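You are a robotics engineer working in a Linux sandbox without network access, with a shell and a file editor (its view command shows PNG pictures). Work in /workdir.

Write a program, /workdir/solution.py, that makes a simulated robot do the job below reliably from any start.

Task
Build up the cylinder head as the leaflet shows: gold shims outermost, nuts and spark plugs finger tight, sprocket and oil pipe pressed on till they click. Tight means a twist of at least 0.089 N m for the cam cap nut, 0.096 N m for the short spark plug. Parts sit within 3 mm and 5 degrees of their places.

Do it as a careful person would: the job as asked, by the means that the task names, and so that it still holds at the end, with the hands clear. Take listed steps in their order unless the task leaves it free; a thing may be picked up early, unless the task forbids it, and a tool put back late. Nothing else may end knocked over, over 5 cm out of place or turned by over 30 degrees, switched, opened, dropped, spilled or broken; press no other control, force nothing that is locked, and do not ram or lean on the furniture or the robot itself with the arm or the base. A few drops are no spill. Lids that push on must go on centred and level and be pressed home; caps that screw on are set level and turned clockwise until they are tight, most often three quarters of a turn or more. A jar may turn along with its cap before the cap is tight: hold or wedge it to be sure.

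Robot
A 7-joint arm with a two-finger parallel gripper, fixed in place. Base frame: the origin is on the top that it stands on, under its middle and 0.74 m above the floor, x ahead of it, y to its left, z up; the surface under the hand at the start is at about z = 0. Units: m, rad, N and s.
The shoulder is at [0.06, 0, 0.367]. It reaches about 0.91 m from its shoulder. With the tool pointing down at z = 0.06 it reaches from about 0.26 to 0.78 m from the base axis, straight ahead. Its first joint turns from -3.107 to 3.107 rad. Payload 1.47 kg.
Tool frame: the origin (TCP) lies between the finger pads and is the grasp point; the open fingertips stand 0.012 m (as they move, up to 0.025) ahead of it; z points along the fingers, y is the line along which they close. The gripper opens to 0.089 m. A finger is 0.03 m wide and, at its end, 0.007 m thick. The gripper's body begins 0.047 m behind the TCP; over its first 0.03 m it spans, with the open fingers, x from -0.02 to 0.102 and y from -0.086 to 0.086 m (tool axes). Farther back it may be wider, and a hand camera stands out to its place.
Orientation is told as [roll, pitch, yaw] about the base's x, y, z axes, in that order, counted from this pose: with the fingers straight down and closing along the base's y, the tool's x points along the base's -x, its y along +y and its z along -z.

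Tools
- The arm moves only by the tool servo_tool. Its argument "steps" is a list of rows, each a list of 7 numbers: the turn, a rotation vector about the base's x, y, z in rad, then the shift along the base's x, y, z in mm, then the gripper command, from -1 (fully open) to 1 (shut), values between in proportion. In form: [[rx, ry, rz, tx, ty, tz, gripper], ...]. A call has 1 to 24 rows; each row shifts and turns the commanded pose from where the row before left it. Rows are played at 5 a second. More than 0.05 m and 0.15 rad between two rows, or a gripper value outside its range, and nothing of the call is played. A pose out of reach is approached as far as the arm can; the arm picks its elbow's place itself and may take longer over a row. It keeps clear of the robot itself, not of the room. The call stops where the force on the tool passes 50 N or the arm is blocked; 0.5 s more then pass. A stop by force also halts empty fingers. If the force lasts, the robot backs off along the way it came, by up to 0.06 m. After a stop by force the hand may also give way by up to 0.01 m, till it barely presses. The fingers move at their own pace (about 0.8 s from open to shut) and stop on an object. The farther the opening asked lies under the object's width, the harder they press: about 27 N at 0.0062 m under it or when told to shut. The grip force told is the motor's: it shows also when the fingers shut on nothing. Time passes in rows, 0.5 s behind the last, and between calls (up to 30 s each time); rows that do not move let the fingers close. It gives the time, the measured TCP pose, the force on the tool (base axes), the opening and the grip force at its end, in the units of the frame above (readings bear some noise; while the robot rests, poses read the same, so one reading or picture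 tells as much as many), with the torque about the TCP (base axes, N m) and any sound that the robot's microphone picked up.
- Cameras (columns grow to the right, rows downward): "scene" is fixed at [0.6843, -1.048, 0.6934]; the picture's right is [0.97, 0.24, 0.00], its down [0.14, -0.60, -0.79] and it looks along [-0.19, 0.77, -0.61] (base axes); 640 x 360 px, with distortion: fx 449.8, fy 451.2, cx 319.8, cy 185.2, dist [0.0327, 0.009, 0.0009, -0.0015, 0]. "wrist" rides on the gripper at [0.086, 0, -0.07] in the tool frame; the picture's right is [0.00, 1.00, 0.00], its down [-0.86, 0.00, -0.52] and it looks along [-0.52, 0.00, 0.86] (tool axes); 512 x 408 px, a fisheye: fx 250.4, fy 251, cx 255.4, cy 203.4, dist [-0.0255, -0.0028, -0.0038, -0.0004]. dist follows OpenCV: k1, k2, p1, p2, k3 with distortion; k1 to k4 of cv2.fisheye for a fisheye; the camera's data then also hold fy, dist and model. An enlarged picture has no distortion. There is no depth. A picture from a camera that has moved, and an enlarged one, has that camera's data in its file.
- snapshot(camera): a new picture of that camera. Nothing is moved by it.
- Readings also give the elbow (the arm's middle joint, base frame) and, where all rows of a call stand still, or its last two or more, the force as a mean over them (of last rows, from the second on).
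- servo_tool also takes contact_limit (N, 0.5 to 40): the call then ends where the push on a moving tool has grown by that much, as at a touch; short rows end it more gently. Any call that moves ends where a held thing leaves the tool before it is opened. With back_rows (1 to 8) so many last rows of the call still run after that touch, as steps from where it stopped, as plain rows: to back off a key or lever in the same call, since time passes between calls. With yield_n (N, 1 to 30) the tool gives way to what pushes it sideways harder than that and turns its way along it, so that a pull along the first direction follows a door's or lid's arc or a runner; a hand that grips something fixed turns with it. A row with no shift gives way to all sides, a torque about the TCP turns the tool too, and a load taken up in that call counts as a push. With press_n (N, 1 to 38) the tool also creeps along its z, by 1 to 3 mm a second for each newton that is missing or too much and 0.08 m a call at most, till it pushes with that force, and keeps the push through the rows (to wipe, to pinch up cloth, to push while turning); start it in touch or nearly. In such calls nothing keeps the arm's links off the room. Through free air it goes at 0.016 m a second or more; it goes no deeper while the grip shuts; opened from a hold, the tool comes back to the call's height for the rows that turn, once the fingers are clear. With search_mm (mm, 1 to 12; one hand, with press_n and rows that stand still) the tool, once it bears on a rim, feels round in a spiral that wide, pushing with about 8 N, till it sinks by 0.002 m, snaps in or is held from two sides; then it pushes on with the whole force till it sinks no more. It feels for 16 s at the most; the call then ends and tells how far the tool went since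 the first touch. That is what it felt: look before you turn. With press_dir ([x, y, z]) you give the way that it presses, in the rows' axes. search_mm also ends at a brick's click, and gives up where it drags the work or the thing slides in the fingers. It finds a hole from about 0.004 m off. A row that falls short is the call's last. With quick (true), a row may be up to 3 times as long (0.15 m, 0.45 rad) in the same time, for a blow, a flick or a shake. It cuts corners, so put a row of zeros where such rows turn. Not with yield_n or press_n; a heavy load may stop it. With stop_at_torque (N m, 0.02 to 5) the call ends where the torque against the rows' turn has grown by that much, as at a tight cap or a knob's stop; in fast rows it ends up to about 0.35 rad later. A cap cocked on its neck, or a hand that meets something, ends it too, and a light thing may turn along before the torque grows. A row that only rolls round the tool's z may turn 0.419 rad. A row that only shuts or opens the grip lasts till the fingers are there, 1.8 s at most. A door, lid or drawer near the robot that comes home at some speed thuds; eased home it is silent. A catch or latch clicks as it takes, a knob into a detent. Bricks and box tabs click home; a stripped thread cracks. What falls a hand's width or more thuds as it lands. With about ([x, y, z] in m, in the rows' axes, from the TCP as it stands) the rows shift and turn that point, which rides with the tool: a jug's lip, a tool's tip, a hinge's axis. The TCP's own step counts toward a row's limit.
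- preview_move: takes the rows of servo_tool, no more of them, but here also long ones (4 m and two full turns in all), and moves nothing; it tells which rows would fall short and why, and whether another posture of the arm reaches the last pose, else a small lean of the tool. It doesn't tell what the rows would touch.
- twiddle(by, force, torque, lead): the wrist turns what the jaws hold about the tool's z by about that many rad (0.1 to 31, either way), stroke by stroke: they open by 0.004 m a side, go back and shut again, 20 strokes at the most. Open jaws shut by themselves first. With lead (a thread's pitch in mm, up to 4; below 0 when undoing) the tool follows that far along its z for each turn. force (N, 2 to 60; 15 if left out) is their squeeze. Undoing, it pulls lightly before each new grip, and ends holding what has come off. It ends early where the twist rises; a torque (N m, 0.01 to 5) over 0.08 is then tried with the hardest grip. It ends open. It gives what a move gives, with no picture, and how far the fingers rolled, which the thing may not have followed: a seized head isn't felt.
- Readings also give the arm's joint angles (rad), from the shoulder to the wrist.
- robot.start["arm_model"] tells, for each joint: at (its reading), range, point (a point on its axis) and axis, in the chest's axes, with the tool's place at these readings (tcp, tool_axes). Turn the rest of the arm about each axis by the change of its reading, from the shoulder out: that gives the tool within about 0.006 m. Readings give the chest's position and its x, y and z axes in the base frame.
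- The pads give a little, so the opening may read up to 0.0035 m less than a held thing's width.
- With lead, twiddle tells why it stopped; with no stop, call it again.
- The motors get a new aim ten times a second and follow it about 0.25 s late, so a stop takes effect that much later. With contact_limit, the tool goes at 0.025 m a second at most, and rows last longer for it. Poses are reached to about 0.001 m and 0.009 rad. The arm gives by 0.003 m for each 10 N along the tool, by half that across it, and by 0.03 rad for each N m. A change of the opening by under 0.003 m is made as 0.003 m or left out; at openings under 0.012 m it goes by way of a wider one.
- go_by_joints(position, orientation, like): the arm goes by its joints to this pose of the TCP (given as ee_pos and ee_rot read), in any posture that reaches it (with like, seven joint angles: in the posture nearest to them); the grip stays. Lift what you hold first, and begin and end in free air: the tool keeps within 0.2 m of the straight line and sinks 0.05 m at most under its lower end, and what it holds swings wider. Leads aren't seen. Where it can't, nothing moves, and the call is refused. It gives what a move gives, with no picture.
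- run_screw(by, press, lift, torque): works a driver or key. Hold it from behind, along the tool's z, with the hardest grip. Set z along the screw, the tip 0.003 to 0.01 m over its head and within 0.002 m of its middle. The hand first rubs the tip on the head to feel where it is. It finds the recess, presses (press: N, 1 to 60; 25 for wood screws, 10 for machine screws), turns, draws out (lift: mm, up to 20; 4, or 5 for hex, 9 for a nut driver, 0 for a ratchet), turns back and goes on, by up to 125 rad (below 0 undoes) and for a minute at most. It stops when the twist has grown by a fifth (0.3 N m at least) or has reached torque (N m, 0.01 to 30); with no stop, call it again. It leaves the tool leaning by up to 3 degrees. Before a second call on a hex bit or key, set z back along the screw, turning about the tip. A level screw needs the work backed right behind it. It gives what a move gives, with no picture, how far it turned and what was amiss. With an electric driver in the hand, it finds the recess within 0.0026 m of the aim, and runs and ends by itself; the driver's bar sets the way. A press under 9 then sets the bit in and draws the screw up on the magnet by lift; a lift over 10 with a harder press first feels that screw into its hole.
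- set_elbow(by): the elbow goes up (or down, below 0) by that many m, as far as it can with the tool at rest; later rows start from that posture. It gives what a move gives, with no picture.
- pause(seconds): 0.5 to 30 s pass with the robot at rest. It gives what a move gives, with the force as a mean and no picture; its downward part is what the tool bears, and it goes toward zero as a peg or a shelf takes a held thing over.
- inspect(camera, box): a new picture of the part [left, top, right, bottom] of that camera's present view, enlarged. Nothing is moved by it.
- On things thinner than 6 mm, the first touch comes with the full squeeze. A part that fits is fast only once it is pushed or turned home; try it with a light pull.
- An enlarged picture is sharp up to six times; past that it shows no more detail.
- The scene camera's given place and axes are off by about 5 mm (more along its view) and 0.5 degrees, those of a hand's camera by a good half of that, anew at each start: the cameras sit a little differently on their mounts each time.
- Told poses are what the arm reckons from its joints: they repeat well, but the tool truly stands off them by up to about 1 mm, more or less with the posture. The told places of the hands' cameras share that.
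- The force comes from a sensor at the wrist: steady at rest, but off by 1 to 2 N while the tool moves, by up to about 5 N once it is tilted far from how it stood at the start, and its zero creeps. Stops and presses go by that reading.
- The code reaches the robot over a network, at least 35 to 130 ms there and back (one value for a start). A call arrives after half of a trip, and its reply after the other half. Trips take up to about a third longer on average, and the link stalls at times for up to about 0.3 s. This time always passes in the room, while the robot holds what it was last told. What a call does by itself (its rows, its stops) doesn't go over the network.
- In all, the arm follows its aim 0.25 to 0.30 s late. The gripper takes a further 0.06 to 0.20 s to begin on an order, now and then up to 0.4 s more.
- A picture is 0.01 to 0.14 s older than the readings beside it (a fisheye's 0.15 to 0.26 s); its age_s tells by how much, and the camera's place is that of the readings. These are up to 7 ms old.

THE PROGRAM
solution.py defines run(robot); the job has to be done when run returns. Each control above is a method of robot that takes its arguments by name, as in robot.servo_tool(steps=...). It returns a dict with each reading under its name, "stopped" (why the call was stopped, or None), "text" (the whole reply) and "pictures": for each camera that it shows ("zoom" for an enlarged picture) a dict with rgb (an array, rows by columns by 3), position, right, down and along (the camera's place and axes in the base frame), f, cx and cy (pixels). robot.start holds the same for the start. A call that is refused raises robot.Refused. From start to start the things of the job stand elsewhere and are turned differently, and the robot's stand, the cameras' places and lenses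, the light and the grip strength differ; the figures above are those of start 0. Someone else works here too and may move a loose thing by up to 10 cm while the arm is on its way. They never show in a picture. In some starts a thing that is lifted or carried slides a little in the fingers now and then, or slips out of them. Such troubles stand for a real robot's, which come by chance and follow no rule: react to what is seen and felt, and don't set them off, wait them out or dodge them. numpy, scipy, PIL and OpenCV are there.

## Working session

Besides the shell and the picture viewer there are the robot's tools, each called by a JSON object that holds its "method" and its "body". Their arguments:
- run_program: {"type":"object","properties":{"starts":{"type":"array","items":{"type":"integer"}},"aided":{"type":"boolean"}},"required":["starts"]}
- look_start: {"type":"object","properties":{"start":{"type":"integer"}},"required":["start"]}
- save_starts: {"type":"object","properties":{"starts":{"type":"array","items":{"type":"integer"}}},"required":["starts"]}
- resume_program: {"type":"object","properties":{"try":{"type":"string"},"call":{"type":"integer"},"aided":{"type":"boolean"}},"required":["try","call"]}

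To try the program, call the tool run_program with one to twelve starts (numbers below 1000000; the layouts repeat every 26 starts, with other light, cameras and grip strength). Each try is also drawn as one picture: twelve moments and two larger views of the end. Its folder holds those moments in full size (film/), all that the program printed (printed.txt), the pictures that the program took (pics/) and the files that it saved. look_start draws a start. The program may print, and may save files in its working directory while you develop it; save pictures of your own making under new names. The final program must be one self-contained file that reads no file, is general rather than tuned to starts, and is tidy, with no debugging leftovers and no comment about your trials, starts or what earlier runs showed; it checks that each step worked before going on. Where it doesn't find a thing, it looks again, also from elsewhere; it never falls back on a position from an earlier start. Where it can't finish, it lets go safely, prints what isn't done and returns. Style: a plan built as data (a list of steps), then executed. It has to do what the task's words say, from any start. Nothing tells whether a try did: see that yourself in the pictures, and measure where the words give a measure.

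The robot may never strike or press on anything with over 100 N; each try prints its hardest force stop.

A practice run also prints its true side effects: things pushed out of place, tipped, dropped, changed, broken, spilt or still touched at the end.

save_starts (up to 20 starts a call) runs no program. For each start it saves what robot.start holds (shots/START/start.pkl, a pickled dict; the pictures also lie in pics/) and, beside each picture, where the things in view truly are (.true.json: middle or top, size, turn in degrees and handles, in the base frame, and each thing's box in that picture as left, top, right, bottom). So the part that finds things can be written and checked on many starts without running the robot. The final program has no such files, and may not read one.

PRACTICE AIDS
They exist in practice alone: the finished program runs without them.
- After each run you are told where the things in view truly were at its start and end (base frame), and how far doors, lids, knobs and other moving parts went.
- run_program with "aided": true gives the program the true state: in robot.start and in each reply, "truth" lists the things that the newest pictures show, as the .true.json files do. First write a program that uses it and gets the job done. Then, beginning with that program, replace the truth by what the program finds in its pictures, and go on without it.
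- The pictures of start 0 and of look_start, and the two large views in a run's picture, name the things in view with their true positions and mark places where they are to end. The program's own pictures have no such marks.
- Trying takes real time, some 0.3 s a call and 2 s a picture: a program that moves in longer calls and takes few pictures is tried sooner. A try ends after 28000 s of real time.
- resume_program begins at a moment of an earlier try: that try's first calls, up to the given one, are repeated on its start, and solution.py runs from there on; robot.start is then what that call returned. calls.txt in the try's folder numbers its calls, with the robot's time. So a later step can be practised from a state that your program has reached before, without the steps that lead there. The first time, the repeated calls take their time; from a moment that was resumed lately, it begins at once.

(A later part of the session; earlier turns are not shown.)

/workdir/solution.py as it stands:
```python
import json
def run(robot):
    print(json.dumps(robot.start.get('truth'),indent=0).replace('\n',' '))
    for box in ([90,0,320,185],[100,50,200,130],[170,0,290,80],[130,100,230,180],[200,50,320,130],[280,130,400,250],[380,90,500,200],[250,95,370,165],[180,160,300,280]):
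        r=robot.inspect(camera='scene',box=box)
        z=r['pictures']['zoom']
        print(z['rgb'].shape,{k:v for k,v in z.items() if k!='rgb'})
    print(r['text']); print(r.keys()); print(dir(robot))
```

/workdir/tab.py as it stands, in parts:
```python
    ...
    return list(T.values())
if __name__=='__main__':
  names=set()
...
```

View /workdir/v/a.png

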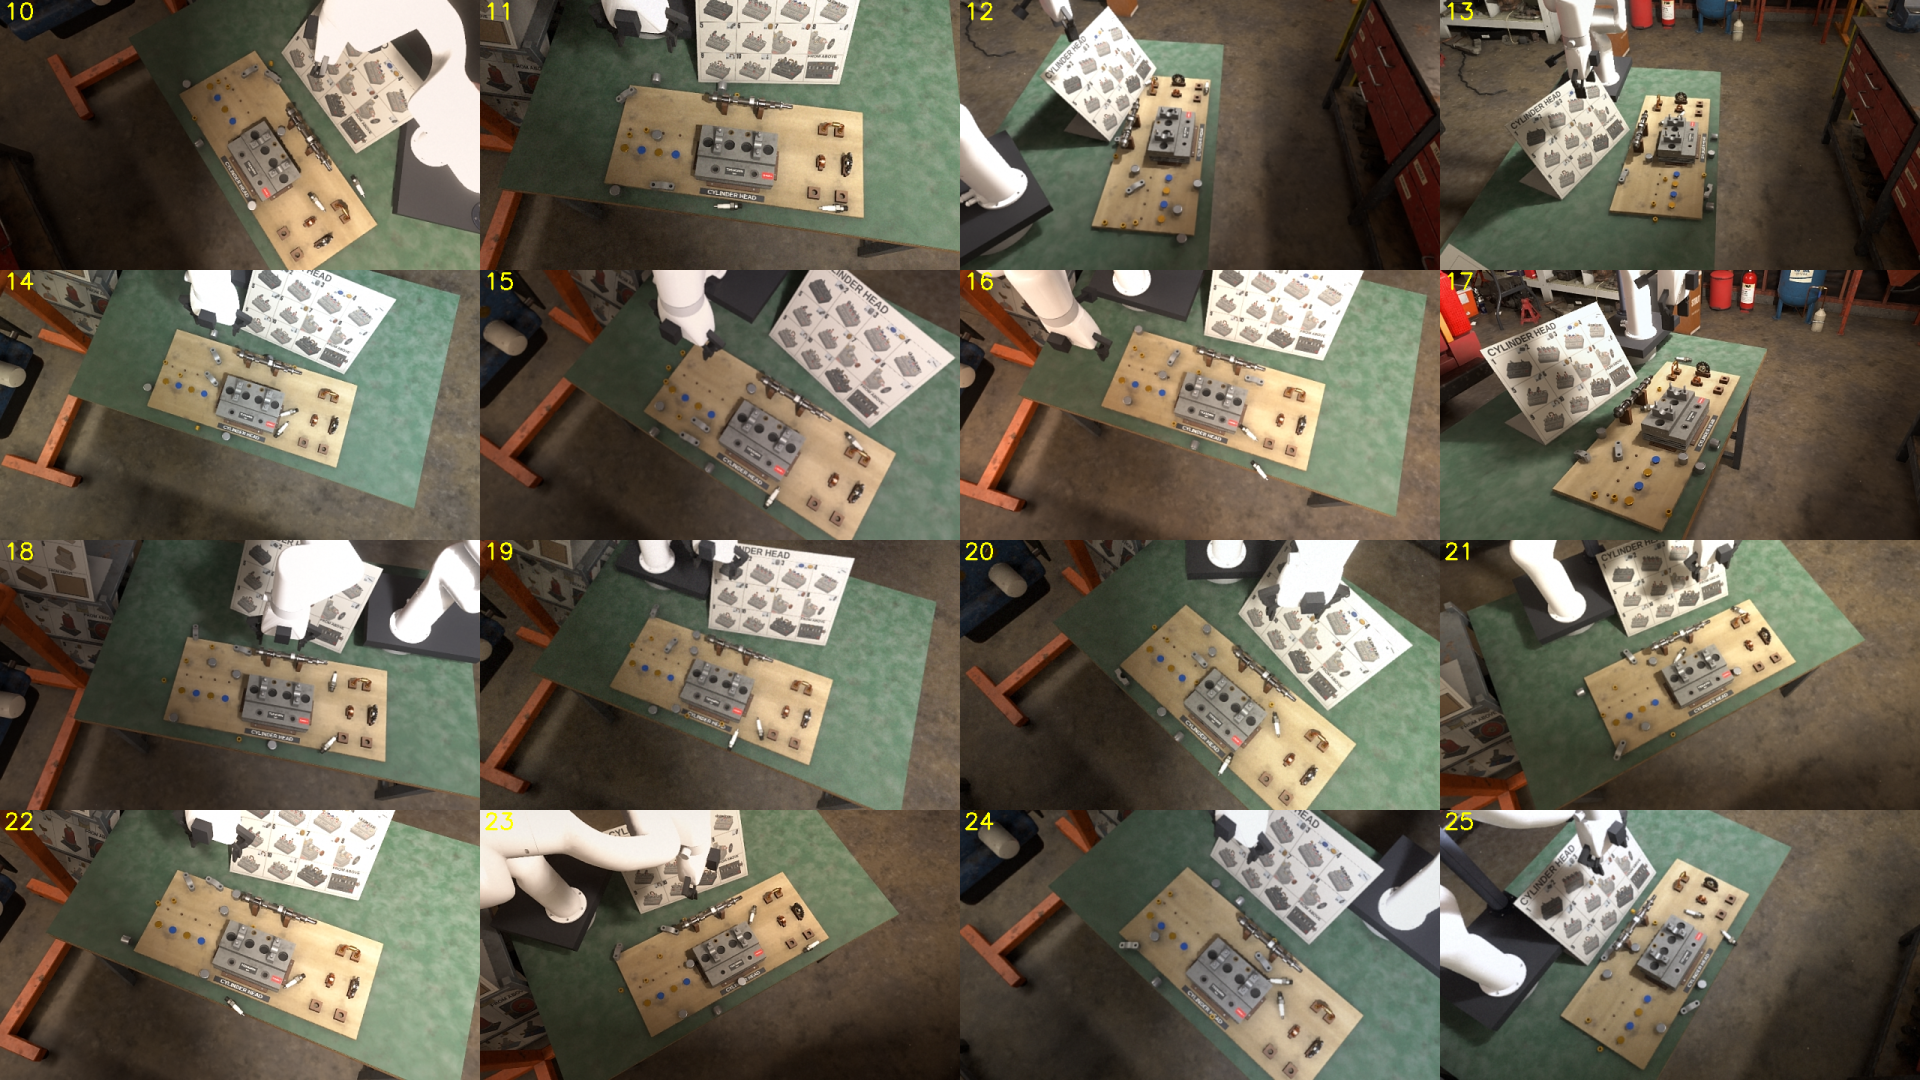

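```bash
mkdir -p /workdir/dev; cd /workdir; cat > dev/x0.py <<'E'
import numpy as np, cv2, time, pickle, json
from scipy.spatial.transform import Rotation as Rot
R0=np.diag([-1.,1,-1])
def rv(v): return Rot.from_rotvec(v).as_matrix()
def Rz(a): return rv([0,0,a])
CAM_P=np.array([0.086,0,-0.07]); CAM_A=np.array([-0.52,0,0.8541])
class Arm:
    def __init__(s,robot):
        s.r=robot; s.g=-1; s.take(robot.start); s.log=[]
    def take(s,r):
        s.last=r
        if 'ee_pos' in r:
            s.p=np.array(r['ee_pos']); s.R=Rot.from_euler('xyz',r['ee_rot']).as_matrix()@R0
        return r
    def move(s,p,R=None,step=0.045,rstep=0.14,**kw):
        R=s.R if R is None else R
        d=np.array(p)-s.p; w=Rot.from_matrix(R@s.R.T).as_rotvec()
        n=max(1,int(np.ceil(max(np.linalg.norm(d)/step,np.linalg.norm(w)/rstep))))
        rows=[[*map(float,w/n),*map(float,d/n*1000),s.g]]*n
        for i in range(0,n,24):
            r=s.take(s.r.servo_tool(steps=rows[i:i+24],**kw))
            if r['stopped']: print('STOP',r['stopped']); break
        return r
    def look(s,target,dist,yaw,tilt=0.):
        # camera axis through target; tilt 0: tool vertical
        R=Rz(yaw)@rv([0,tilt,0])@R0
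        p=np.array(target)-R@(CAM_P+CAM_A*dist)
        return s.move(p,R)
    def zoom(s,z,c=(255,203),tag=''):
        w,h=512/z/2,408/z/2
        r=s.r.inspect(camera='wrist',box=[int(c[0]-w),int(c[1]-h),int(c[0]+w),int(c[1]+h)])
        pic=r['pictures']['zoom']; s.log.append(dict(tag=tag,p=s.p,R=s.R,**pic)); return pic
E
cat dev/x0.py > solution.py; cat >> solution.py <<'E'
def run(robot):
    a=Arm(robot)
    t=time.time()
    H=np.array([0.45,-0.25,0.07])
    r=a.move(a.p+[0,0,0.02]); print(time.time()-t,r['text'],list(r['pictures']))
    for yaw in (0,np.pi/2,-np.pi/2):
        t=time.time()
        r=a.look(H,0.26,yaw); print(time.time()-t,r['text'])
        t=time.time()
        z=a.zoom(2.2); print(time.time()-t,{k:(v if k!='rgb' else v.shape) for k,v in z.items()})
    a.look(H,0.26,0,0.547); a.zoom(2.2); a.zoom(4,(215,203)); a.zoom(4,(295,203))
    C=np.array([0.327,-0.251,0.075])
    a.look(C,0.22,0,0.547); a.zoom(1.7)
    a.look(C+[0,0.09,0],0.17,0,0.547); a.zoom(4)
    a.look(C+[0,0.10,0],0.17,-np.pi/2,-0.3); a.zoom(5)
    a.look([0.455,0.0,0.035],0.2,0,0); a.zoom(2.5)
    a.look([0.455,0.0,0.035],0.2,-np.pi/2,-0.2); a.zoom(3)
    a.look([0.455,0.0,0.035],0.2,np.pi/2,-0.1); a.zoom(3)
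    a.look([0.37,-0.02,0.04],0.2,0,-0.2); a.zoom(4)
    pickle.dump(a.log,open('log.pkl','wb'))
E
```

```text
(no output)
```

{"method": "run_program", "body": {"starts": [1]}}

```text
start 1: the program ran to its end; ended at 34 s after 25 calls; force stops 0; side effects: none; picture: runs/004_start1/film.png
truly, at the start (base frame, m): bucket tappet middle [0.395, -0.503, 0.027], turned -99.0 degrees; gold valve shim middle [0.485, -0.575, 0.025], turned 90.0 degrees; bucket tappet middle [0.369, -0.332, 0.027], turned 49.0 degrees; blue valve shim middle [0.485, -0.528, 0.025], turned 90.0 degrees; bucket tappet middle [0.299, -0.379, 0.027], turned -2.0 degrees; blue valve shim middle [0.485, -0.434, 0.025], turned 90.0 degrees; bucket tappet middle [0.583, -0.269, 0.027], turned 125.0 degrees; gold valve shim middle [0.485, -0.481, 0.025], turned 90.0 degrees; twin camshaft middle [0.327, -0.251, 0.075], turned -79.0 degrees; cam bearing cap middle [0.44, -0.428, 0.025], turned -4.0 degrees; cam bearing cap middle [0.313, -0.45, 0.025], turned 8.0 degrees; thrust spacer middle [0.455, -0.045, 0.035], turned -180.0 degrees; cam cap nut middle [0.399, -0.621, 0.007], turned -153.0 degrees; cam cap nut middle [0.438, -0.604, 0.022], turned -146.0 degrees; cam cap nut middle [0.365, -0.402, 0.022], turned 87.0 degrees; cam cap nut middle [0.593, -0.15, 0.007], turned 89.0 degrees
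truly, at the end (base frame, m): bucket tappet middle [0.395, -0.503, 0.027], turned -99.0 degrees; gold valve shim middle [0.485, -0.575, 0.025], turned 90.0 degrees; bucket tappet middle [0.369, -0.332, 0.027], turned 49.0 degrees; blue valve shim middle [0.485, -0.528, 0.025], turned 90.0 degrees; bucket tappet middle [0.299, -0.379, 0.027], turned -2.0 degrees; blue valve shim middle [0.485, -0.434, 0.025], turned 90.0 degrees; bucket tappet middle [0.583, -0.269, 0.027], turned 125.0 degrees; gold valve shim middle [0.485, -0.481, 0.025], turned 90.0 degrees; twin camshaft middle [0.327, -0.251, 0.075], turned -79.0 degrees; cam bearing cap middle [0.44, -0.428, 0.025], turned -4.0 degrees; cam bearing cap middle [0.313, -0.45, 0.025], turned 8.0 degrees; thrust spacer middle [0.455, -0.045, 0.035], turned -180.0 degrees; cam cap nut middle [0.399, -0.621, 0.007], turned -153.0 degrees; cam cap nut middle [0.438, -0.604, 0.022], turned -146.0 degrees; cam cap nut middle [0.365, -0.402, 0.022], turned 87.0 degrees; cam cap nut middle [0.593, -0.15, 0.007], turned 89.0 degrees
 0.2052, 0.5589]
joints allow a turn about the tool's z of: [1.047, -5.76]
chest position: [0.0001, -0.0002, 0.367]
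chest axes: [[1.0, 0.0, 0.0], [0.0, 1.0, 0.0], [0.0, 0.0, 1.0]] []
0.595245361328125 t: 2.3
ee_pos: [0.4009, -0.2502, 0.2219]
ee_rot: [0.004, 0.0, 0.004]
contact_force: [-0.8, 0.1, 0.2]
ft_torque: [-0.03, -0.11, 0.0]
opening: 0.0888
gripper_force: 0.1
joint angles: [-2.279, -0.799, 1.51, 2.295, 0.916, 1.131, 1.834]
elbow: [0.235, 0.124, 0.5728]
joints allow a turn about the tool's z of: [1.396, -6.283]
chest position: [0.0001, -0.0002, 0.367]
chest axes: [[1.0, 0.0, 0.0], [0.0, 1.0, 0.0], [0.0, 0.0, 1.0]]
0.8610458374023438 {'position': array([ 0.3147, -0.251 ,  0.2914]), 'right': array([-0.0019,  1.    ,  0.0012]), 'down': array([0.8554, 0.001 , 0.5179]), 'along': array([ 0.5179,  0.002 , -0.8554]), 'f': 477.5, 'cx': 258.2, 'cy': 258.0, 'age_s': 0.213, 'rgb': (512, 512, 3)}
1.1551249027252197 t: 5.5
ee_pos: [0.4509, -0.2995, 0.2224]
ee_rot: [-0.002, -0.005, 1.569]
contact_force: [-0.2, -0.1, -0.3]
ft_torque: [0.01, -0.03, 0.0]
opening: 0.0888
gripper_force: 0.1
joint angles: [-2.669, -0.552, 1.901, 2.066, 0.642, 0.986, 0.464]
elbow: [0.232, 0.0319, 0.608]
joints allow a turn about the tool's z of: [2.793, -3.665]
chest position: [0.0001, -0.0002, 0.367]
chest axes: [[1.0, 0.0, 0.0], [0.0, 1.0, 0.0], [0.0, 0.0, 1.0]]
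0.8514957427978516 {'position': array([ 0.4505, -0.3864,  0.2912]), 'right': array([-1.    ,  0.0027, -0.0015]), 'down': array([0.0014, 0.8543, 0.5197]), 'along': array([ 0.0028,  0.5197, -0.8543]), 'f': 477.5, 'cx': 258.2, 'cy': 258.0, 'age_s': 0.213, 'rgb': (512, 512, 3)}
2.176133394241333 t: 10.7
ee_pos: [0.4505, -0.2084, 0.2218]
ee_rot: [-0.002, 0.002, -1.316]
contact_force: [0.0, 0.5, 0.5]
ft_torque: [-0.07, -0.01, 0.0]
opening: 0.0888
gripper_force: 0.1
joint angles: [-2.389, -1.738, 1.218, 2.168, 1.511, 1.958, 3.061]
elbow: [0.307, 0.164, 0.336]
out of reach, approached as far as the arm can: row 22 (row 22: joint 7 at its end (1 is at the shoulder); short by 0.003 m and 0.122 rad)
joints allow a turn about the tool's z of: [0.0, -6.109]
chest position: [0.0001, -0.0002, 0.367]
chest axes: [[1.0, 0.0, 0.0], [0.0, 1.0, 0.0], [0.0, 0.0, 1.0]]
0.8946835994720459 {'position': array([ 0.4292, -0.1251,  0.2918]), 'right': array([ 9.677e-01,  2.520e-01, -4.000e-04]), 'down': array([ 0.2161, -0.8293,  0.5154]), 'along': array([ 0.1297, -0.4988, -0.8569]), 'f': 477.5, 'cx': 258.2, 'cy': 258.0, 'age_s': 0.192, 'rgb': (512, 512, 3)}
```

```bash
cd /workdir; cat > mont.py <<'E'
import sys,cv2,glob,numpy as np
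def mont(ims,cols,out='v/a.png',scale=1,labels=None):
    h=max(i.shape[0] for i in ims); w=max(i.shape[1] for i in ims)
    rows=(len(ims)+cols-1)//cols
    M=np.zeros((rows*h,cols*w,3),np.uint8)
    for k,i in enumerate(ims):
        i=i.copy()
        if i.ndim==2: i=cv2.cvtColor(i,cv2.COLOR_GRAY2BGR)
        cv2.putText(i,str(k if labels is None else labels[k]),(3,16),0,0.55,(0,255,255),2)
        M[k//cols*h:k//cols*h+i.shape[0],k%cols*w:k%cols*w+i.shape[1]]=i
    if scale!=1: M=cv2.resize(M,None,fx=scale,fy=scale,interpolation=cv2.INTER_AREA)
    cv2.imwrite(out,M)
if __name__=='__main__':
    fs=sorted(glob.glob(sys.argv[1]))
    if len(sys.argv)>4: fs=eval('fs['+sys.argv[4]+']')
    mont([cv2.imread(f) for f in fs],int(sys.argv[2]),scale=float(sys.argv[3]),labels=[f.split('/')[-1][:-4] for f in fs])
E
ls runs/004_start1 runs/004_start1/pics | tr '\n' ' '; python3 mont.py 'runs/004_start1/pics/*zoom.png' 4 1 1:13
```

```text
runs/004_start1: calls.txt film film.png log.pkl pics printed.txt solution.py  runs/004_start1/pics: 000_scene.json 000_scene.png 000_wrist.json 000_wrist.png 003_zoom.json 003_zoom.png 006_zoom.json 006_zoom.png 009_zoom.json 009_zoom.png 011_zoom.json 011_zoom.png 012_zoom.json 012_zoom.png 013_zoom.json 013_zoom.png 015_zoom.json 015_zoom.png 018_zoom.json 018_zoom.png 020_zoom.json 020_zoom.png 023_zoom.json 023_zoom.png 025_zoom.json 025_zoom.png 028_zoom.json 028_zoom.png 030_zoom.json 030_zoom.png 
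```

View /workdir/v/a.png

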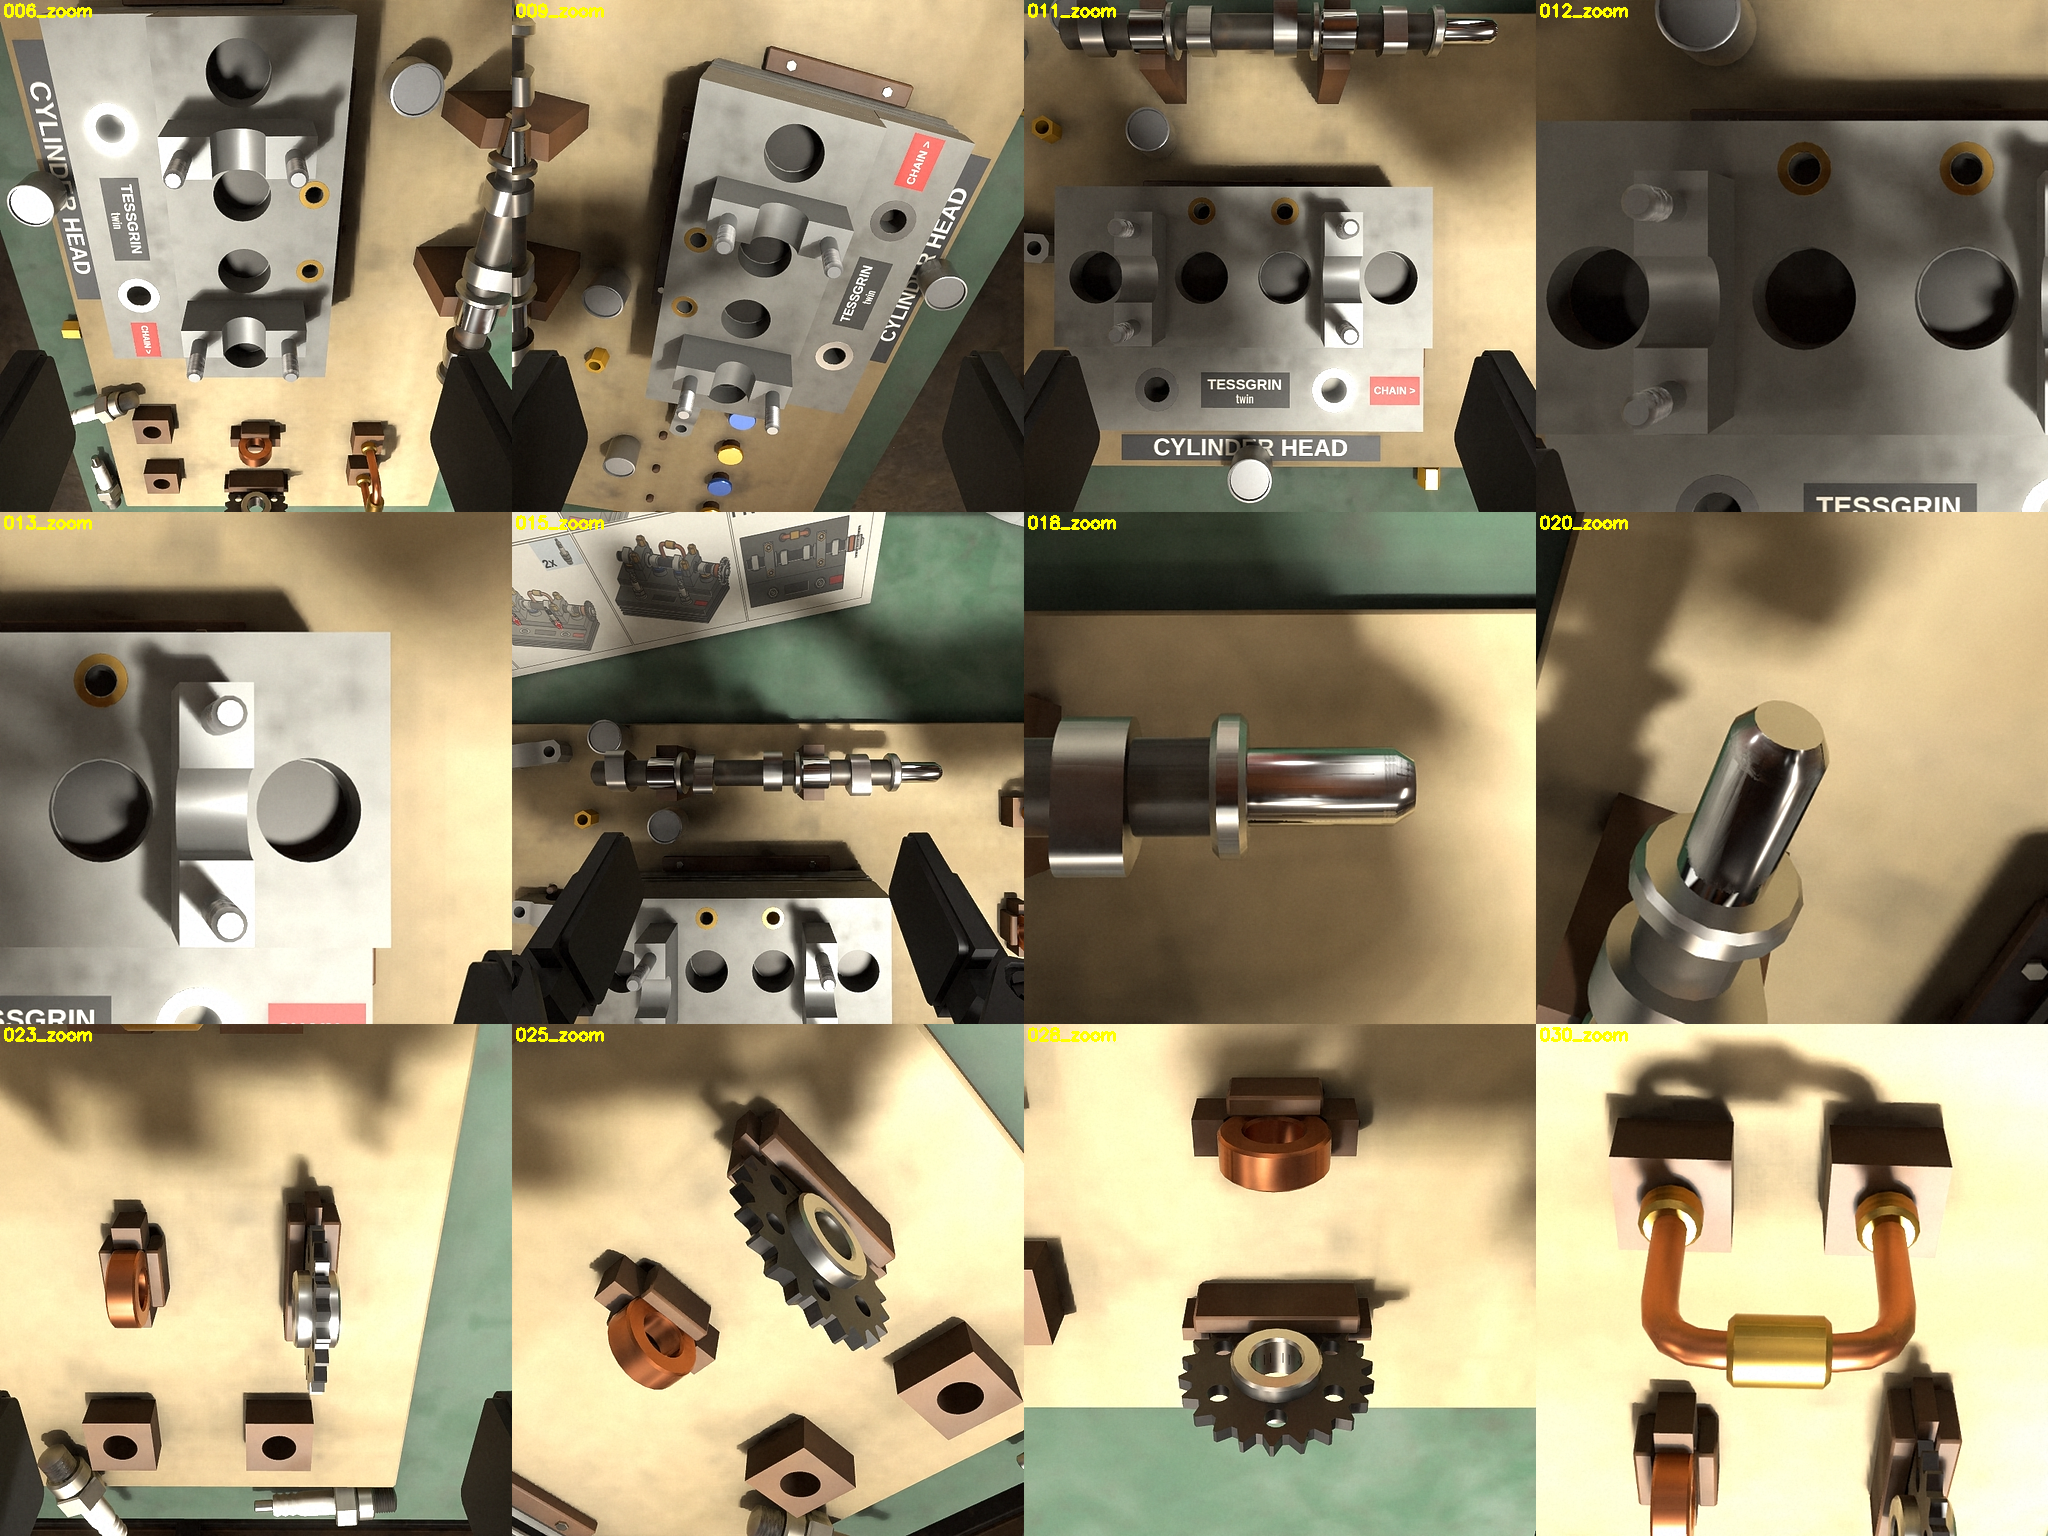

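```bash
cd /workdir; cat >> dev/x0.py <<'E'
class Kin:
    def __init__(s,start):
        m=start['arm_model']; s.q0=np.array(m['at']); s.lim=np.array(m['range'])
        C=np.array(start['chest axes']).T; c=np.array(start['chest position'])
        s.pt=np.array(m['point'])@C.T+c; s.ax=np.array(m['axis'])@C.T; s.ax/=np.linalg.norm(s.ax,axis=1)[:,None]
        s.tcp=C@m['tcp']+c; s.Rt=C@np.array(m['tool_axes']).T
    def fk(s,q):
        R=np.eye(3); t=np.zeros(3); P=[];A=[]
        for i in range(7):
            P.append(R@s.pt[i]+t); A.append(R@s.ax[i])
            Q=rv(s.ax[i]*(q[i]-s.q0[i])); t=t+R@(s.pt[i]-Q@s.pt[i]); R=R@Q
        return R@s.tcp+t,R@s.Rt,np.array(P),np.array(A)
    def ik(s,p,R,q=None):
        az=np.arctan2(p[1],p[0]-0.06)
        if q is None:
            yaw=np.arctan2(-R[1,0],-R[0,0]); q=np.array([az,0,0,1.2,0,1.2,(az-yaw+np.pi)%(2*np.pi)-np.pi])
        q=np.array(q,float)
        for it in range(60):
            t,Rt,P,A=s.fk(q)
            e=np.r_[p-t,0.3*Rot.from_matrix(R@Rt.T).as_rotvec(),-0.1*q[2]]
            J=np.vstack([np.cross(A,t-P).T,0.3*A.T,[0,0,.1,0,0,0,0]])
            dq=np.linalg.solve(J.T@J+1e-4*np.eye(7),J.T@e); q+=dq*min(1,0.4/max(abs(dq).max(),1e-9))
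            if abs(dq).max()<1e-4: break
        return q,np.linalg.norm(e)
def eul(R): return Rot.from_matrix(R@R0.T).as_euler('xyz').tolist()
E
cat dev/x0.py > solution.py; cat >> solution.py <<'E'
def run(robot):
    a=Arm(robot); k=Kin(robot.start)
    def st(tag): r=a.last; print(tag,r['t'],r['ee_pos'],r['ee_rot'],r['joint angles'],r['opening'],r['contact_force'])
    p=np.array([0.42,-0.2,0.3]); q,e=k.ik(p,R0); print(q,e)
    r=a.take(robot.go_by_joints(position=p.tolist(),orientation=[0,0,0],like=q.tolist())); st('joints')
    for i in range(2): a.take(robot.servo_tool(steps=[[0,0,0,0,0,0,-1]])); st('zero')
    for i in range(4): a.take(robot.servo_tool(steps=[[0,0,0,0.2,0,0,-1]])); st('x.2')
    for i in range(3): a.take(robot.servo_tool(steps=[[0,0,0,-0.5,0,0,-1]])); st('x-.5')
    for i in range(2): a.take(robot.servo_tool(steps=[[0,0,0.003,0,0,0,-1]])); st('rz.003')
    for i in range(4): a.move(p,R0); st('back')
    H=np.array([0.45,-0.25,0.07])
    for yaw,tilt in ((0,0),(0,.55),(0,-0.3),(.8,0),(1.57,0),(1.57,.55),(1.57,-.4),(2.3,0.2),(0,0.9),(-.8,0),(-1.57,0),(-1.57,.55),(-1.57,-.4),(-2.4,0),(-3.1,0.0),(-3.1,-.3)):
        a.look(H,0.25,yaw,tilt); st('look%s,%s'%(yaw,tilt)); a.zoom(2.4,tag='head')
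    pickle.dump(a.log,open('log.pkl','wb'))
    a.move([0.42,-0.25,0.3],Rz(-1.5)@R0);a.move([0.42,-0.25,0.3],R0)
    for g in (-1,-.5,0,.4,.7,1):
        a.g=g; a.take(robot.servo_tool(steps=[[0,0,0,0,0,0,g]])); st('g%s'%g); print(a.last['gripper_force'])
        a.zoom(1.6,(255,260),tag='f%s'%g)
    pickle.dump(a.log,open('log.pkl','wb'))
E
```

```text
(no output)
```

{"method": "run_program", "body": {"starts": [1]}}

```text
start 1: the program ran to its end; ended at 59 s after 62 calls; force stops 0; side effects: none; picture: runs/005_start1/film.png
truly, at the start (base frame, m): bucket tappet middle [0.395, -0.503, 0.027], turned -99.0 degrees; gold valve shim middle [0.485, -0.575, 0.025], turned 90.0 degrees; bucket tappet middle [0.369, -0.332, 0.027], turned 49.0 degrees; blue valve shim middle [0.485, -0.528, 0.025], turned 90.0 degrees; bucket tappet middle [0.299, -0.379, 0.027], turned -2.0 degrees; blue valve shim middle [0.485, -0.434, 0.025], turned 90.0 degrees; bucket tappet middle [0.583, -0.269, 0.027], turned 125.0 degrees; gold valve shim middle [0.485, -0.481, 0.025], turned 90.0 degrees; twin camshaft middle [0.327, -0.251, 0.075], turned -79.0 degrees; cam bearing cap middle [0.44, -0.428, 0.025], turned -4.0 degrees; cam bearing cap middle [0.313, -0.45, 0.025], turned 8.0 degrees; thrust spacer middle [0.455, -0.045, 0.035], turned -180.0 degrees; cam cap nut middle [0.399, -0.621, 0.007], turned -153.0 degrees; cam cap nut middle [0.438, -0.604, 0.022], turned -146.0 degrees; cam cap nut middle [0.365, -0.402, 0.022], turned 87.0 degrees; cam cap nut middle [0.593, -0.15, 0.007], turned 89.0 degrees
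truly, at the end (base frame, m): bucket tappet middle [0.395, -0.503, 0.027], turned -99.0 degrees; gold valve shim middle [0.485, -0.575, 0.025], turned 90.0 degrees; bucket tappet middle [0.369, -0.332, 0.027], turned 49.0 degrees; blue valve shim middle [0.485, -0.528, 0.025], turned 90.0 degrees; bucket tappet middle [0.299, -0.379, 0.027], turned -2.0 degrees; blue valve shim middle [0.485, -0.434, 0.025], turned 90.0 degrees; bucket tappet middle [0.583, -0.269, 0.027], turned 125.0 degrees; gold valve shim middle [0.485, -0.481, 0.025], turned 90.0 degrees; twin camshaft middle [0.327, -0.251, 0.075], turned -79.0 degrees; cam bearing cap middle [0.44, -0.428, 0.025], turned -4.0 degrees; cam bearing cap middle [0.313, -0.45, 0.025], turned 8.0 degrees; thrust spacer middle [0.455, -0.045, 0.035], turned -180.0 degrees; cam cap nut middle [0.399, -0.621, 0.007], turned -153.0 degrees; cam cap nut middle [0.438, -0.604, 0.022], turned -146.0 degrees; cam cap nut middle [0.365, -0.402, 0.022], turned 87.0 degrees; cam cap nut middle [0.593, -0.15, 0.007], turned 89.0 degrees
-0.009, -0.278, 0.075] [0.78, -1.738, -1.395, 2.524, -1.555, 1.532, -3.067] 0.0888 [-0.7, 0.0, 0.0]
look1.57,0.55 27.5 [0.3705, -0.2522, 0.1947] [-0.014, -0.274, 0.076] [0.798, -1.801, -1.379, 2.525, -1.588, 1.597, -3.06] 0.0888 [-0.3, 0.0, 0.0]
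look1.57,-0.4 28.5 [0.3704, -0.2523, 0.1947] [-0.016, -0.272, 0.076] [0.798, -1.799, -1.379, 2.525, -1.588, 1.597, -3.06] 0.0888 [-0.3, -0.1, -0.1]
look2.3,0.2 29.4 [0.3704, -0.2523, 0.1947] [-0.016, -0.274, 0.076] [0.798, -1.799, -1.379, 2.525, -1.588, 1.597, -3.06] 0.0888 [-0.3, 0.0, -0.1]
look0,0.9 31.8 [0.5127, -0.2499, 0.1952] [0.009, 0.736, 0.018] [2.215, -1.477, -1.534, 0.99, -1.452, 2.388, -3.061] 0.0888 [0.4, 1.1, 0.2]
look-0.8,0 34.1 [0.4188, -0.2183, 0.2128] [0.002, -0.002, -0.805] [1.264, -1.7, -1.264, 2.262, -1.475, 1.888, -1.958] 0.0888 [0.1, 0.1, 0.0]
look-1.57,0 36.1 [0.4497, -0.2071, 0.213] [-0.003, 0.005, -1.569] [1.367, -1.649, -1.286, 2.18, -1.464, 1.85, -1.162] 0.0888 [-0.5, 0.1, -0.1]
look-1.57,0.55 37.6 [0.4502, -0.2868, 0.2151] [0.011, 0.554, -1.563] [1.384, -1.726, -1.292, 1.658, -1.127, 1.883, -1.539] 0.0888 [0.8, 1.0, -0.3]
look-1.57,-0.4 39.8 [0.4504, -0.1546, 0.1857] [-0.007, -0.405, -1.578] [1.527, -1.412, -1.422, 2.381, -1.642, 1.845, -0.824] 0.0888 [-0.3, -0.4, -0.1]
look-2.4,0 41.9 [0.4822, -0.2201, 0.2135] [0.004, 0.002, -2.398] [1.438, -1.559, -1.337, 2.061, -1.45, 1.77, -0.374] 0.0888 [0.0, 0.0, 0.1]
look-3.1,0.0 44.1 [0.4945, -0.2482, 0.2126] [0.002, -0.002, -3.101] [1.461, -1.527, -1.361, 1.965, -1.449, 1.747, 0.26] 0.0888 [-0.2, 0.1, -0.2]
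look-3.1,-0.3 45.4 [0.5343, -0.2474, 0.1952] [-0.005, -0.302, -3.101] [1.843, -1.415, -1.504, 1.511, -1.356, 1.941, 0.199] 0.0888 [0.5, -0.7, -0.3]
g-1 52.4 [0.4201, -0.25, 0.2997] [0.003, 0.002, 0.0] [1.381, -1.669, -1.033, 2.068, -1.384, 2.087, -2.81] 0.0888 [0.1, -0.1, 0.0]
0.1
g-0.5 53.7 [0.4201, -0.2499, 0.2997] [0.003, 0.002, 0.0] [1.381, -1.669, -1.033, 2.068, -1.384, 2.087, -2.81] 0.0668 [0.1, 0.0, 0.0]
0.1
g0 55.1 [0.4201, -0.2499, 0.2997] [0.003, 0.002, 0.0] [1.381, -1.669, -1.033, 2.068, -1.384, 2.087, -2.81] 0.044 [0.2, -0.2, 0.0]
0.1
g0.4 56.5 [0.42, -0.2499, 0.2996] [0.003, 0.002, 0.0] [1.381, -1.669, -1.033, 2.068, -1.384, 2.087, -2.81] 0.0268 [0.2, -0.2, 0.0]
0.0
g0.7 57.6 [0.42, -0.25, 0.2996] [0.003, 0.002, 0.0] [1.381, -1.669, -1.035, 2.068, -1.384, 2.087, -2.81] 0.0128 [0.2, -0.1, 0.0]
0.0
g1 59.0 [0.4199, -0.2502, 0.3008] [0.003, 0.002, 0.0] [1.382, -1.665, -1.033, 2.066, -1.382, 2.089, -2.81] 0.0 [-0.1, -0.1, 0.0]
21.8
```

```bash
cd /workdir; cat runs/005_start1/printed.txt | cut -c1-170; python3 mont.py 'runs/005_start1/pics/*zoom.png' 6 0.6
```

```text
[-5.07267810e-01 -1.61174703e-01  6.40334715e-07  2.29683511e+00
 -1.90958013e-05  1.00596307e+00 -3.64847920e+00] 8.011275710430403e-06
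joints 6.6 [0.4195, -0.1996, 0.3002] [-0.002, 0.0, -0.001] [1.023, -0.845, -1.258, 2.234, -0.822, 1.339, -2.995] 0.0888 [-0.1, 0.1, 0.1]
zero 7.4 [0.4195, -0.1996, 0.3003] [-0.002, -0.002, -0.001] [1.023, -0.845, -1.258, 2.236, -0.82, 1.339, -2.995] 0.0888 [-0.1, 0.3, 0.1]
zero 8.3 [0.4195, -0.1996, 0.3003] [-0.002, -0.002, -0.001] [1.023, -0.845, -1.258, 2.236, -0.82, 1.339, -2.995] 0.0888 [-0.2, 0.3, 0.1]
x.2 9.1 [0.4205, -0.2, 0.3002] [-0.002, -0.002, -0.001] [1.026, -0.843, -1.262, 2.232, -0.82, 1.339, -2.995] 0.0888 [-0.3, 0.4, 0.3]
x.2 10.0 [0.4205, -0.2001, 0.3002] [-0.002, -0.002, -0.001] [1.026, -0.843, -1.262, 2.232, -0.82, 1.339, -2.995] 0.0888 [-0.3, 0.3, 0.3]
x.2 10.8 [0.4205, -0.2001, 0.3002] [-0.002, -0.002, -0.001] [1.026, -0.843, -1.262, 2.232, -0.82, 1.339, -2.995] 0.0888 [-0.3, 0.4, 0.3]
x.2 11.7 [0.4205, -0.2001, 0.3002] [-0.002, -0.002, -0.001] [1.026, -0.843, -1.262, 2.232, -0.82, 1.339, -2.995] 0.0888 [-0.3, 0.4, 0.3]
x-.5 12.6 [0.4205, -0.2001, 0.3002] [-0.002, -0.002, -0.001] [1.026, -0.843, -1.262, 2.232, -0.82, 1.339, -2.995] 0.0888 [-0.3, 0.3, 0.3]
x-.5 13.5 [0.4199, -0.1997, 0.3001] [-0.002, -0.002, -0.001] [1.023, -0.845, -1.258, 2.236, -0.82, 1.339, -2.995] 0.0888 [-0.1, 0.3, 0.3]
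x-.5 14.4 [0.4199, -0.1997, 0.3001] [-0.002, -0.002, -0.001] [1.023, -0.845, -1.258, 2.236, -0.82, 1.339, -2.995] 0.0888 [-0.1, 0.4, 0.2]
rz.003 15.2 [0.4199, -0.1997, 0.3] [-0.002, -0.002, -0.001] [1.023, -0.845, -1.258, 2.236, -0.82, 1.339, -2.995] 0.0888 [-0.2, 0.2, 0.2]
rz.003 16.1 [0.4199, -0.1996, 0.3] [-0.002, -0.001, 0.007] [1.023, -0.846, -1.258, 2.234, -0.822, 1.34, -3.002] 0.0888 [-0.3, 0.2, 0.3]
back 16.9 [0.419, -0.2006, 0.3] [-0.002, -0.002, -0.002] [1.021, -0.845, -1.258, 2.236, -0.822, 1.339, -2.997] 0.0888 [-0.6, 0.2, -0.2]
back 17.8 [0.4206, -0.2001, 0.2997] [0.004, 0.007, -0.002] [1.035, -0.84, -1.269, 2.224, -0.815, 1.346, -2.998] 0.0888 [-0.4, 0.2, -0.2]
back 18.6 [0.4197, -0.1996, 0.3002] [-0.002, -0.001, -0.002] [1.023, -0.843, -1.258, 2.236, -0.82, 1.339, -2.995] 0.0888 [0.0, 0.0, 0.0]
back 19.5 [0.4197, -0.1995, 0.3] [-0.002, -0.002, 0.007] [1.023, -0.845, -1.258, 2.236, -0.822, 1.339, -3.002] 0.0888 [-0.1, 0.2, 0.0]
look0,0 20.8 [0.4061, -0.2502, 0.2133] [0.007, -0.002, -0.002] [1.054, -0.902, -1.527, 2.278, -1.002, 1.183, -3.049] 0.0888 [-0.1, 0.5, -0.3]
look0,0.55 22.3 [0.488, -0.2509, 0.2162] [-0.003, 0.554, -0.002] [1.969, -1.023, -1.943, 1.435, -0.916, 1.883, -3.06] 0.0888 [1.0, -0.1, 0.5]
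look0,-0.3 24.5 [0.3652, -0.249, 0.1937] [0.0, -0.305, 0.005] [0.66, -1.161, -1.492, 2.581, -1.306, 0.962, -3.065] 0.0888 [0.1, -0.1, -0.3]
look0.8,0 25.5 [0.3697, -0.2528, 0.1949] [-0.005, -0.283, 0.075] [0.777, -1.744, -1.396, 2.524, -1.555, 1.531, -3.068] 0.0888 [-0.5, 0.0, 0.0]
look1.57,0 26.5 [0.3696, -0.253, 0.1949] [-0.009, -0.278, 0.075] [0.78, -1.738, -1.395, 2.524, -1.555, 1.532, -3.067] 0.0888 [-0.7, 0.0, 0.0]
look1.57,0.55 27.5 [0.3705, -0.2522, 0.1947] [-0.014, -0.274, 0.076] [0.798, -1.801, -1.379, 2.525, -1.588, 1.597, -3.06] 0.0888 [-0.3, 0.0, 0.0]
look1.57,-0.4 28.5 [0.3704, -0.2523, 0.1947] [-0.016, -0.272, 0.076] [0.798, -1.799, -1.379, 2.525, -1.588, 1.597, -3.06] 0.0888 [-0.3, -0.1, -0.1]
look2.3,0.2 29.4 [0.3704, -0.2523, 0.1947] [-0.016, -0.274, 0.076] [0.798, -1.799, -1.379, 2.525, -1.588, 1.597, -3.06] 0.0888 [-0.3, 0.0, -0.1]
look0,0.9 31.8 [0.5127, -0.2499, 0.1952] [0.009, 0.736, 0.018] [2.215, -1.477, -1.534, 0.99, -1.452, 2.388, -3.061] 0.0888 [0.4, 1.1, 0.2]
look-0.8,0 34.1 [0.4188, -0.2183, 0.2128] [0.002, -0.002, -0.805] [1.264, -1.7, -1.264, 2.262, -1.475, 1.888, -1.958] 0.0888 [0.1, 0.1, 0.0]
look-1.57,0 36.1 [0.4497, -0.2071, 0.213] [-0.003, 0.005, -1.569] [1.367, -1.649, -1.286, 2.18, -1.464, 1.85, -1.162] 0.0888 [-0.5, 0.1, -0.1]
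look-1.57,0.55 37.6 [0.4502, -0.2868, 0.2151] [0.011, 0.554, -1.563] [1.384, -1.726, -1.292, 1.658, -1.127, 1.883, -1.539] 0.0888 [0.8, 1.0, -0.3]
look-1.57,-0.4 39.8 [0.4504, -0.1546, 0.1857] [-0.007, -0.405, -1.578] [1.527, -1.412, -1.422, 2.381, -1.642, 1.845, -0.824] 0.0888 [-0.3, -0.4, -0.1]
look-2.4,0 41.9 [0.4822, -0.2201, 0.2135] [0.004, 0.002, -2.398] [1.438, -1.559, -1.337, 2.061, -1.45, 1.77, -0.374] 0.0888 [0.0, 0.0, 0.1]
look-3.1,0.0 44.1 [0.4945, -0.2482, 0.2126] [0.002, -0.002, -3.101] [1.461, -1.527, -1.361, 1.965, -1.449, 1.747, 0.26] 0.0888 [-0.2, 0.1, -0.2]
look-3.1,-0.3 45.4 [0.5343, -0.2474, 0.1952] [-0.005, -0.302, -3.101] [1.843, -1.415, -1.504, 1.511, -1.356, 1.941, 0.199] 0.0888 [0.5, -0.7, -0.3]
g-1 52.4 [0.4201, -0.25, 0.2997] [0.003, 0.002, 0.0] [1.381, -1.669, -1.033, 2.068, -1.384, 2.087, -2.81] 0.0888 [0.1, -0.1, 0.0]
0.1
g-0.5 53.7 [0.4201, -0.2499, 0.2997] [0.003, 0.002, 0.0] [1.381, -1.669, -1.033, 2.068, -1.384, 2.087, -2.81] 0.0668 [0.1, 0.0, 0.0]
0.1
g0 55.1 [0.4201, -0.2499, 0.2997] [0.003, 0.002, 0.0] [1.381, -1.669, -1.033, 2.068, -1.384, 2.087, -2.81] 0.044 [0.2, -0.2, 0.0]
0.1
g0.4 56.5 [0.42, -0.2499, 0.2996] [0.003, 0.002, 0.0] [1.381, -1.669, -1.033, 2.068, -1.384, 2.087, -2.81] 0.0268 [0.2, -0.2, 0.0]
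0.0
g0.7 57.6 [0.42, -0.25, 0.2996] [0.003, 0.002, 0.0] [1.381, -1.669, -1.035, 2.068, -1.384, 2.087, -2.81] 0.0128 [0.2, -0.1, 0.0]
0.0
g1 59.0 [0.4199, -0.2502, 0.3008] [0.003, 0.002, 0.0] [1.382, -1.665, -1.033, 2.066, -1.382, 2.089, -2.81] 0.0 [-0.1, -0.1, 0.0]
21.8
```

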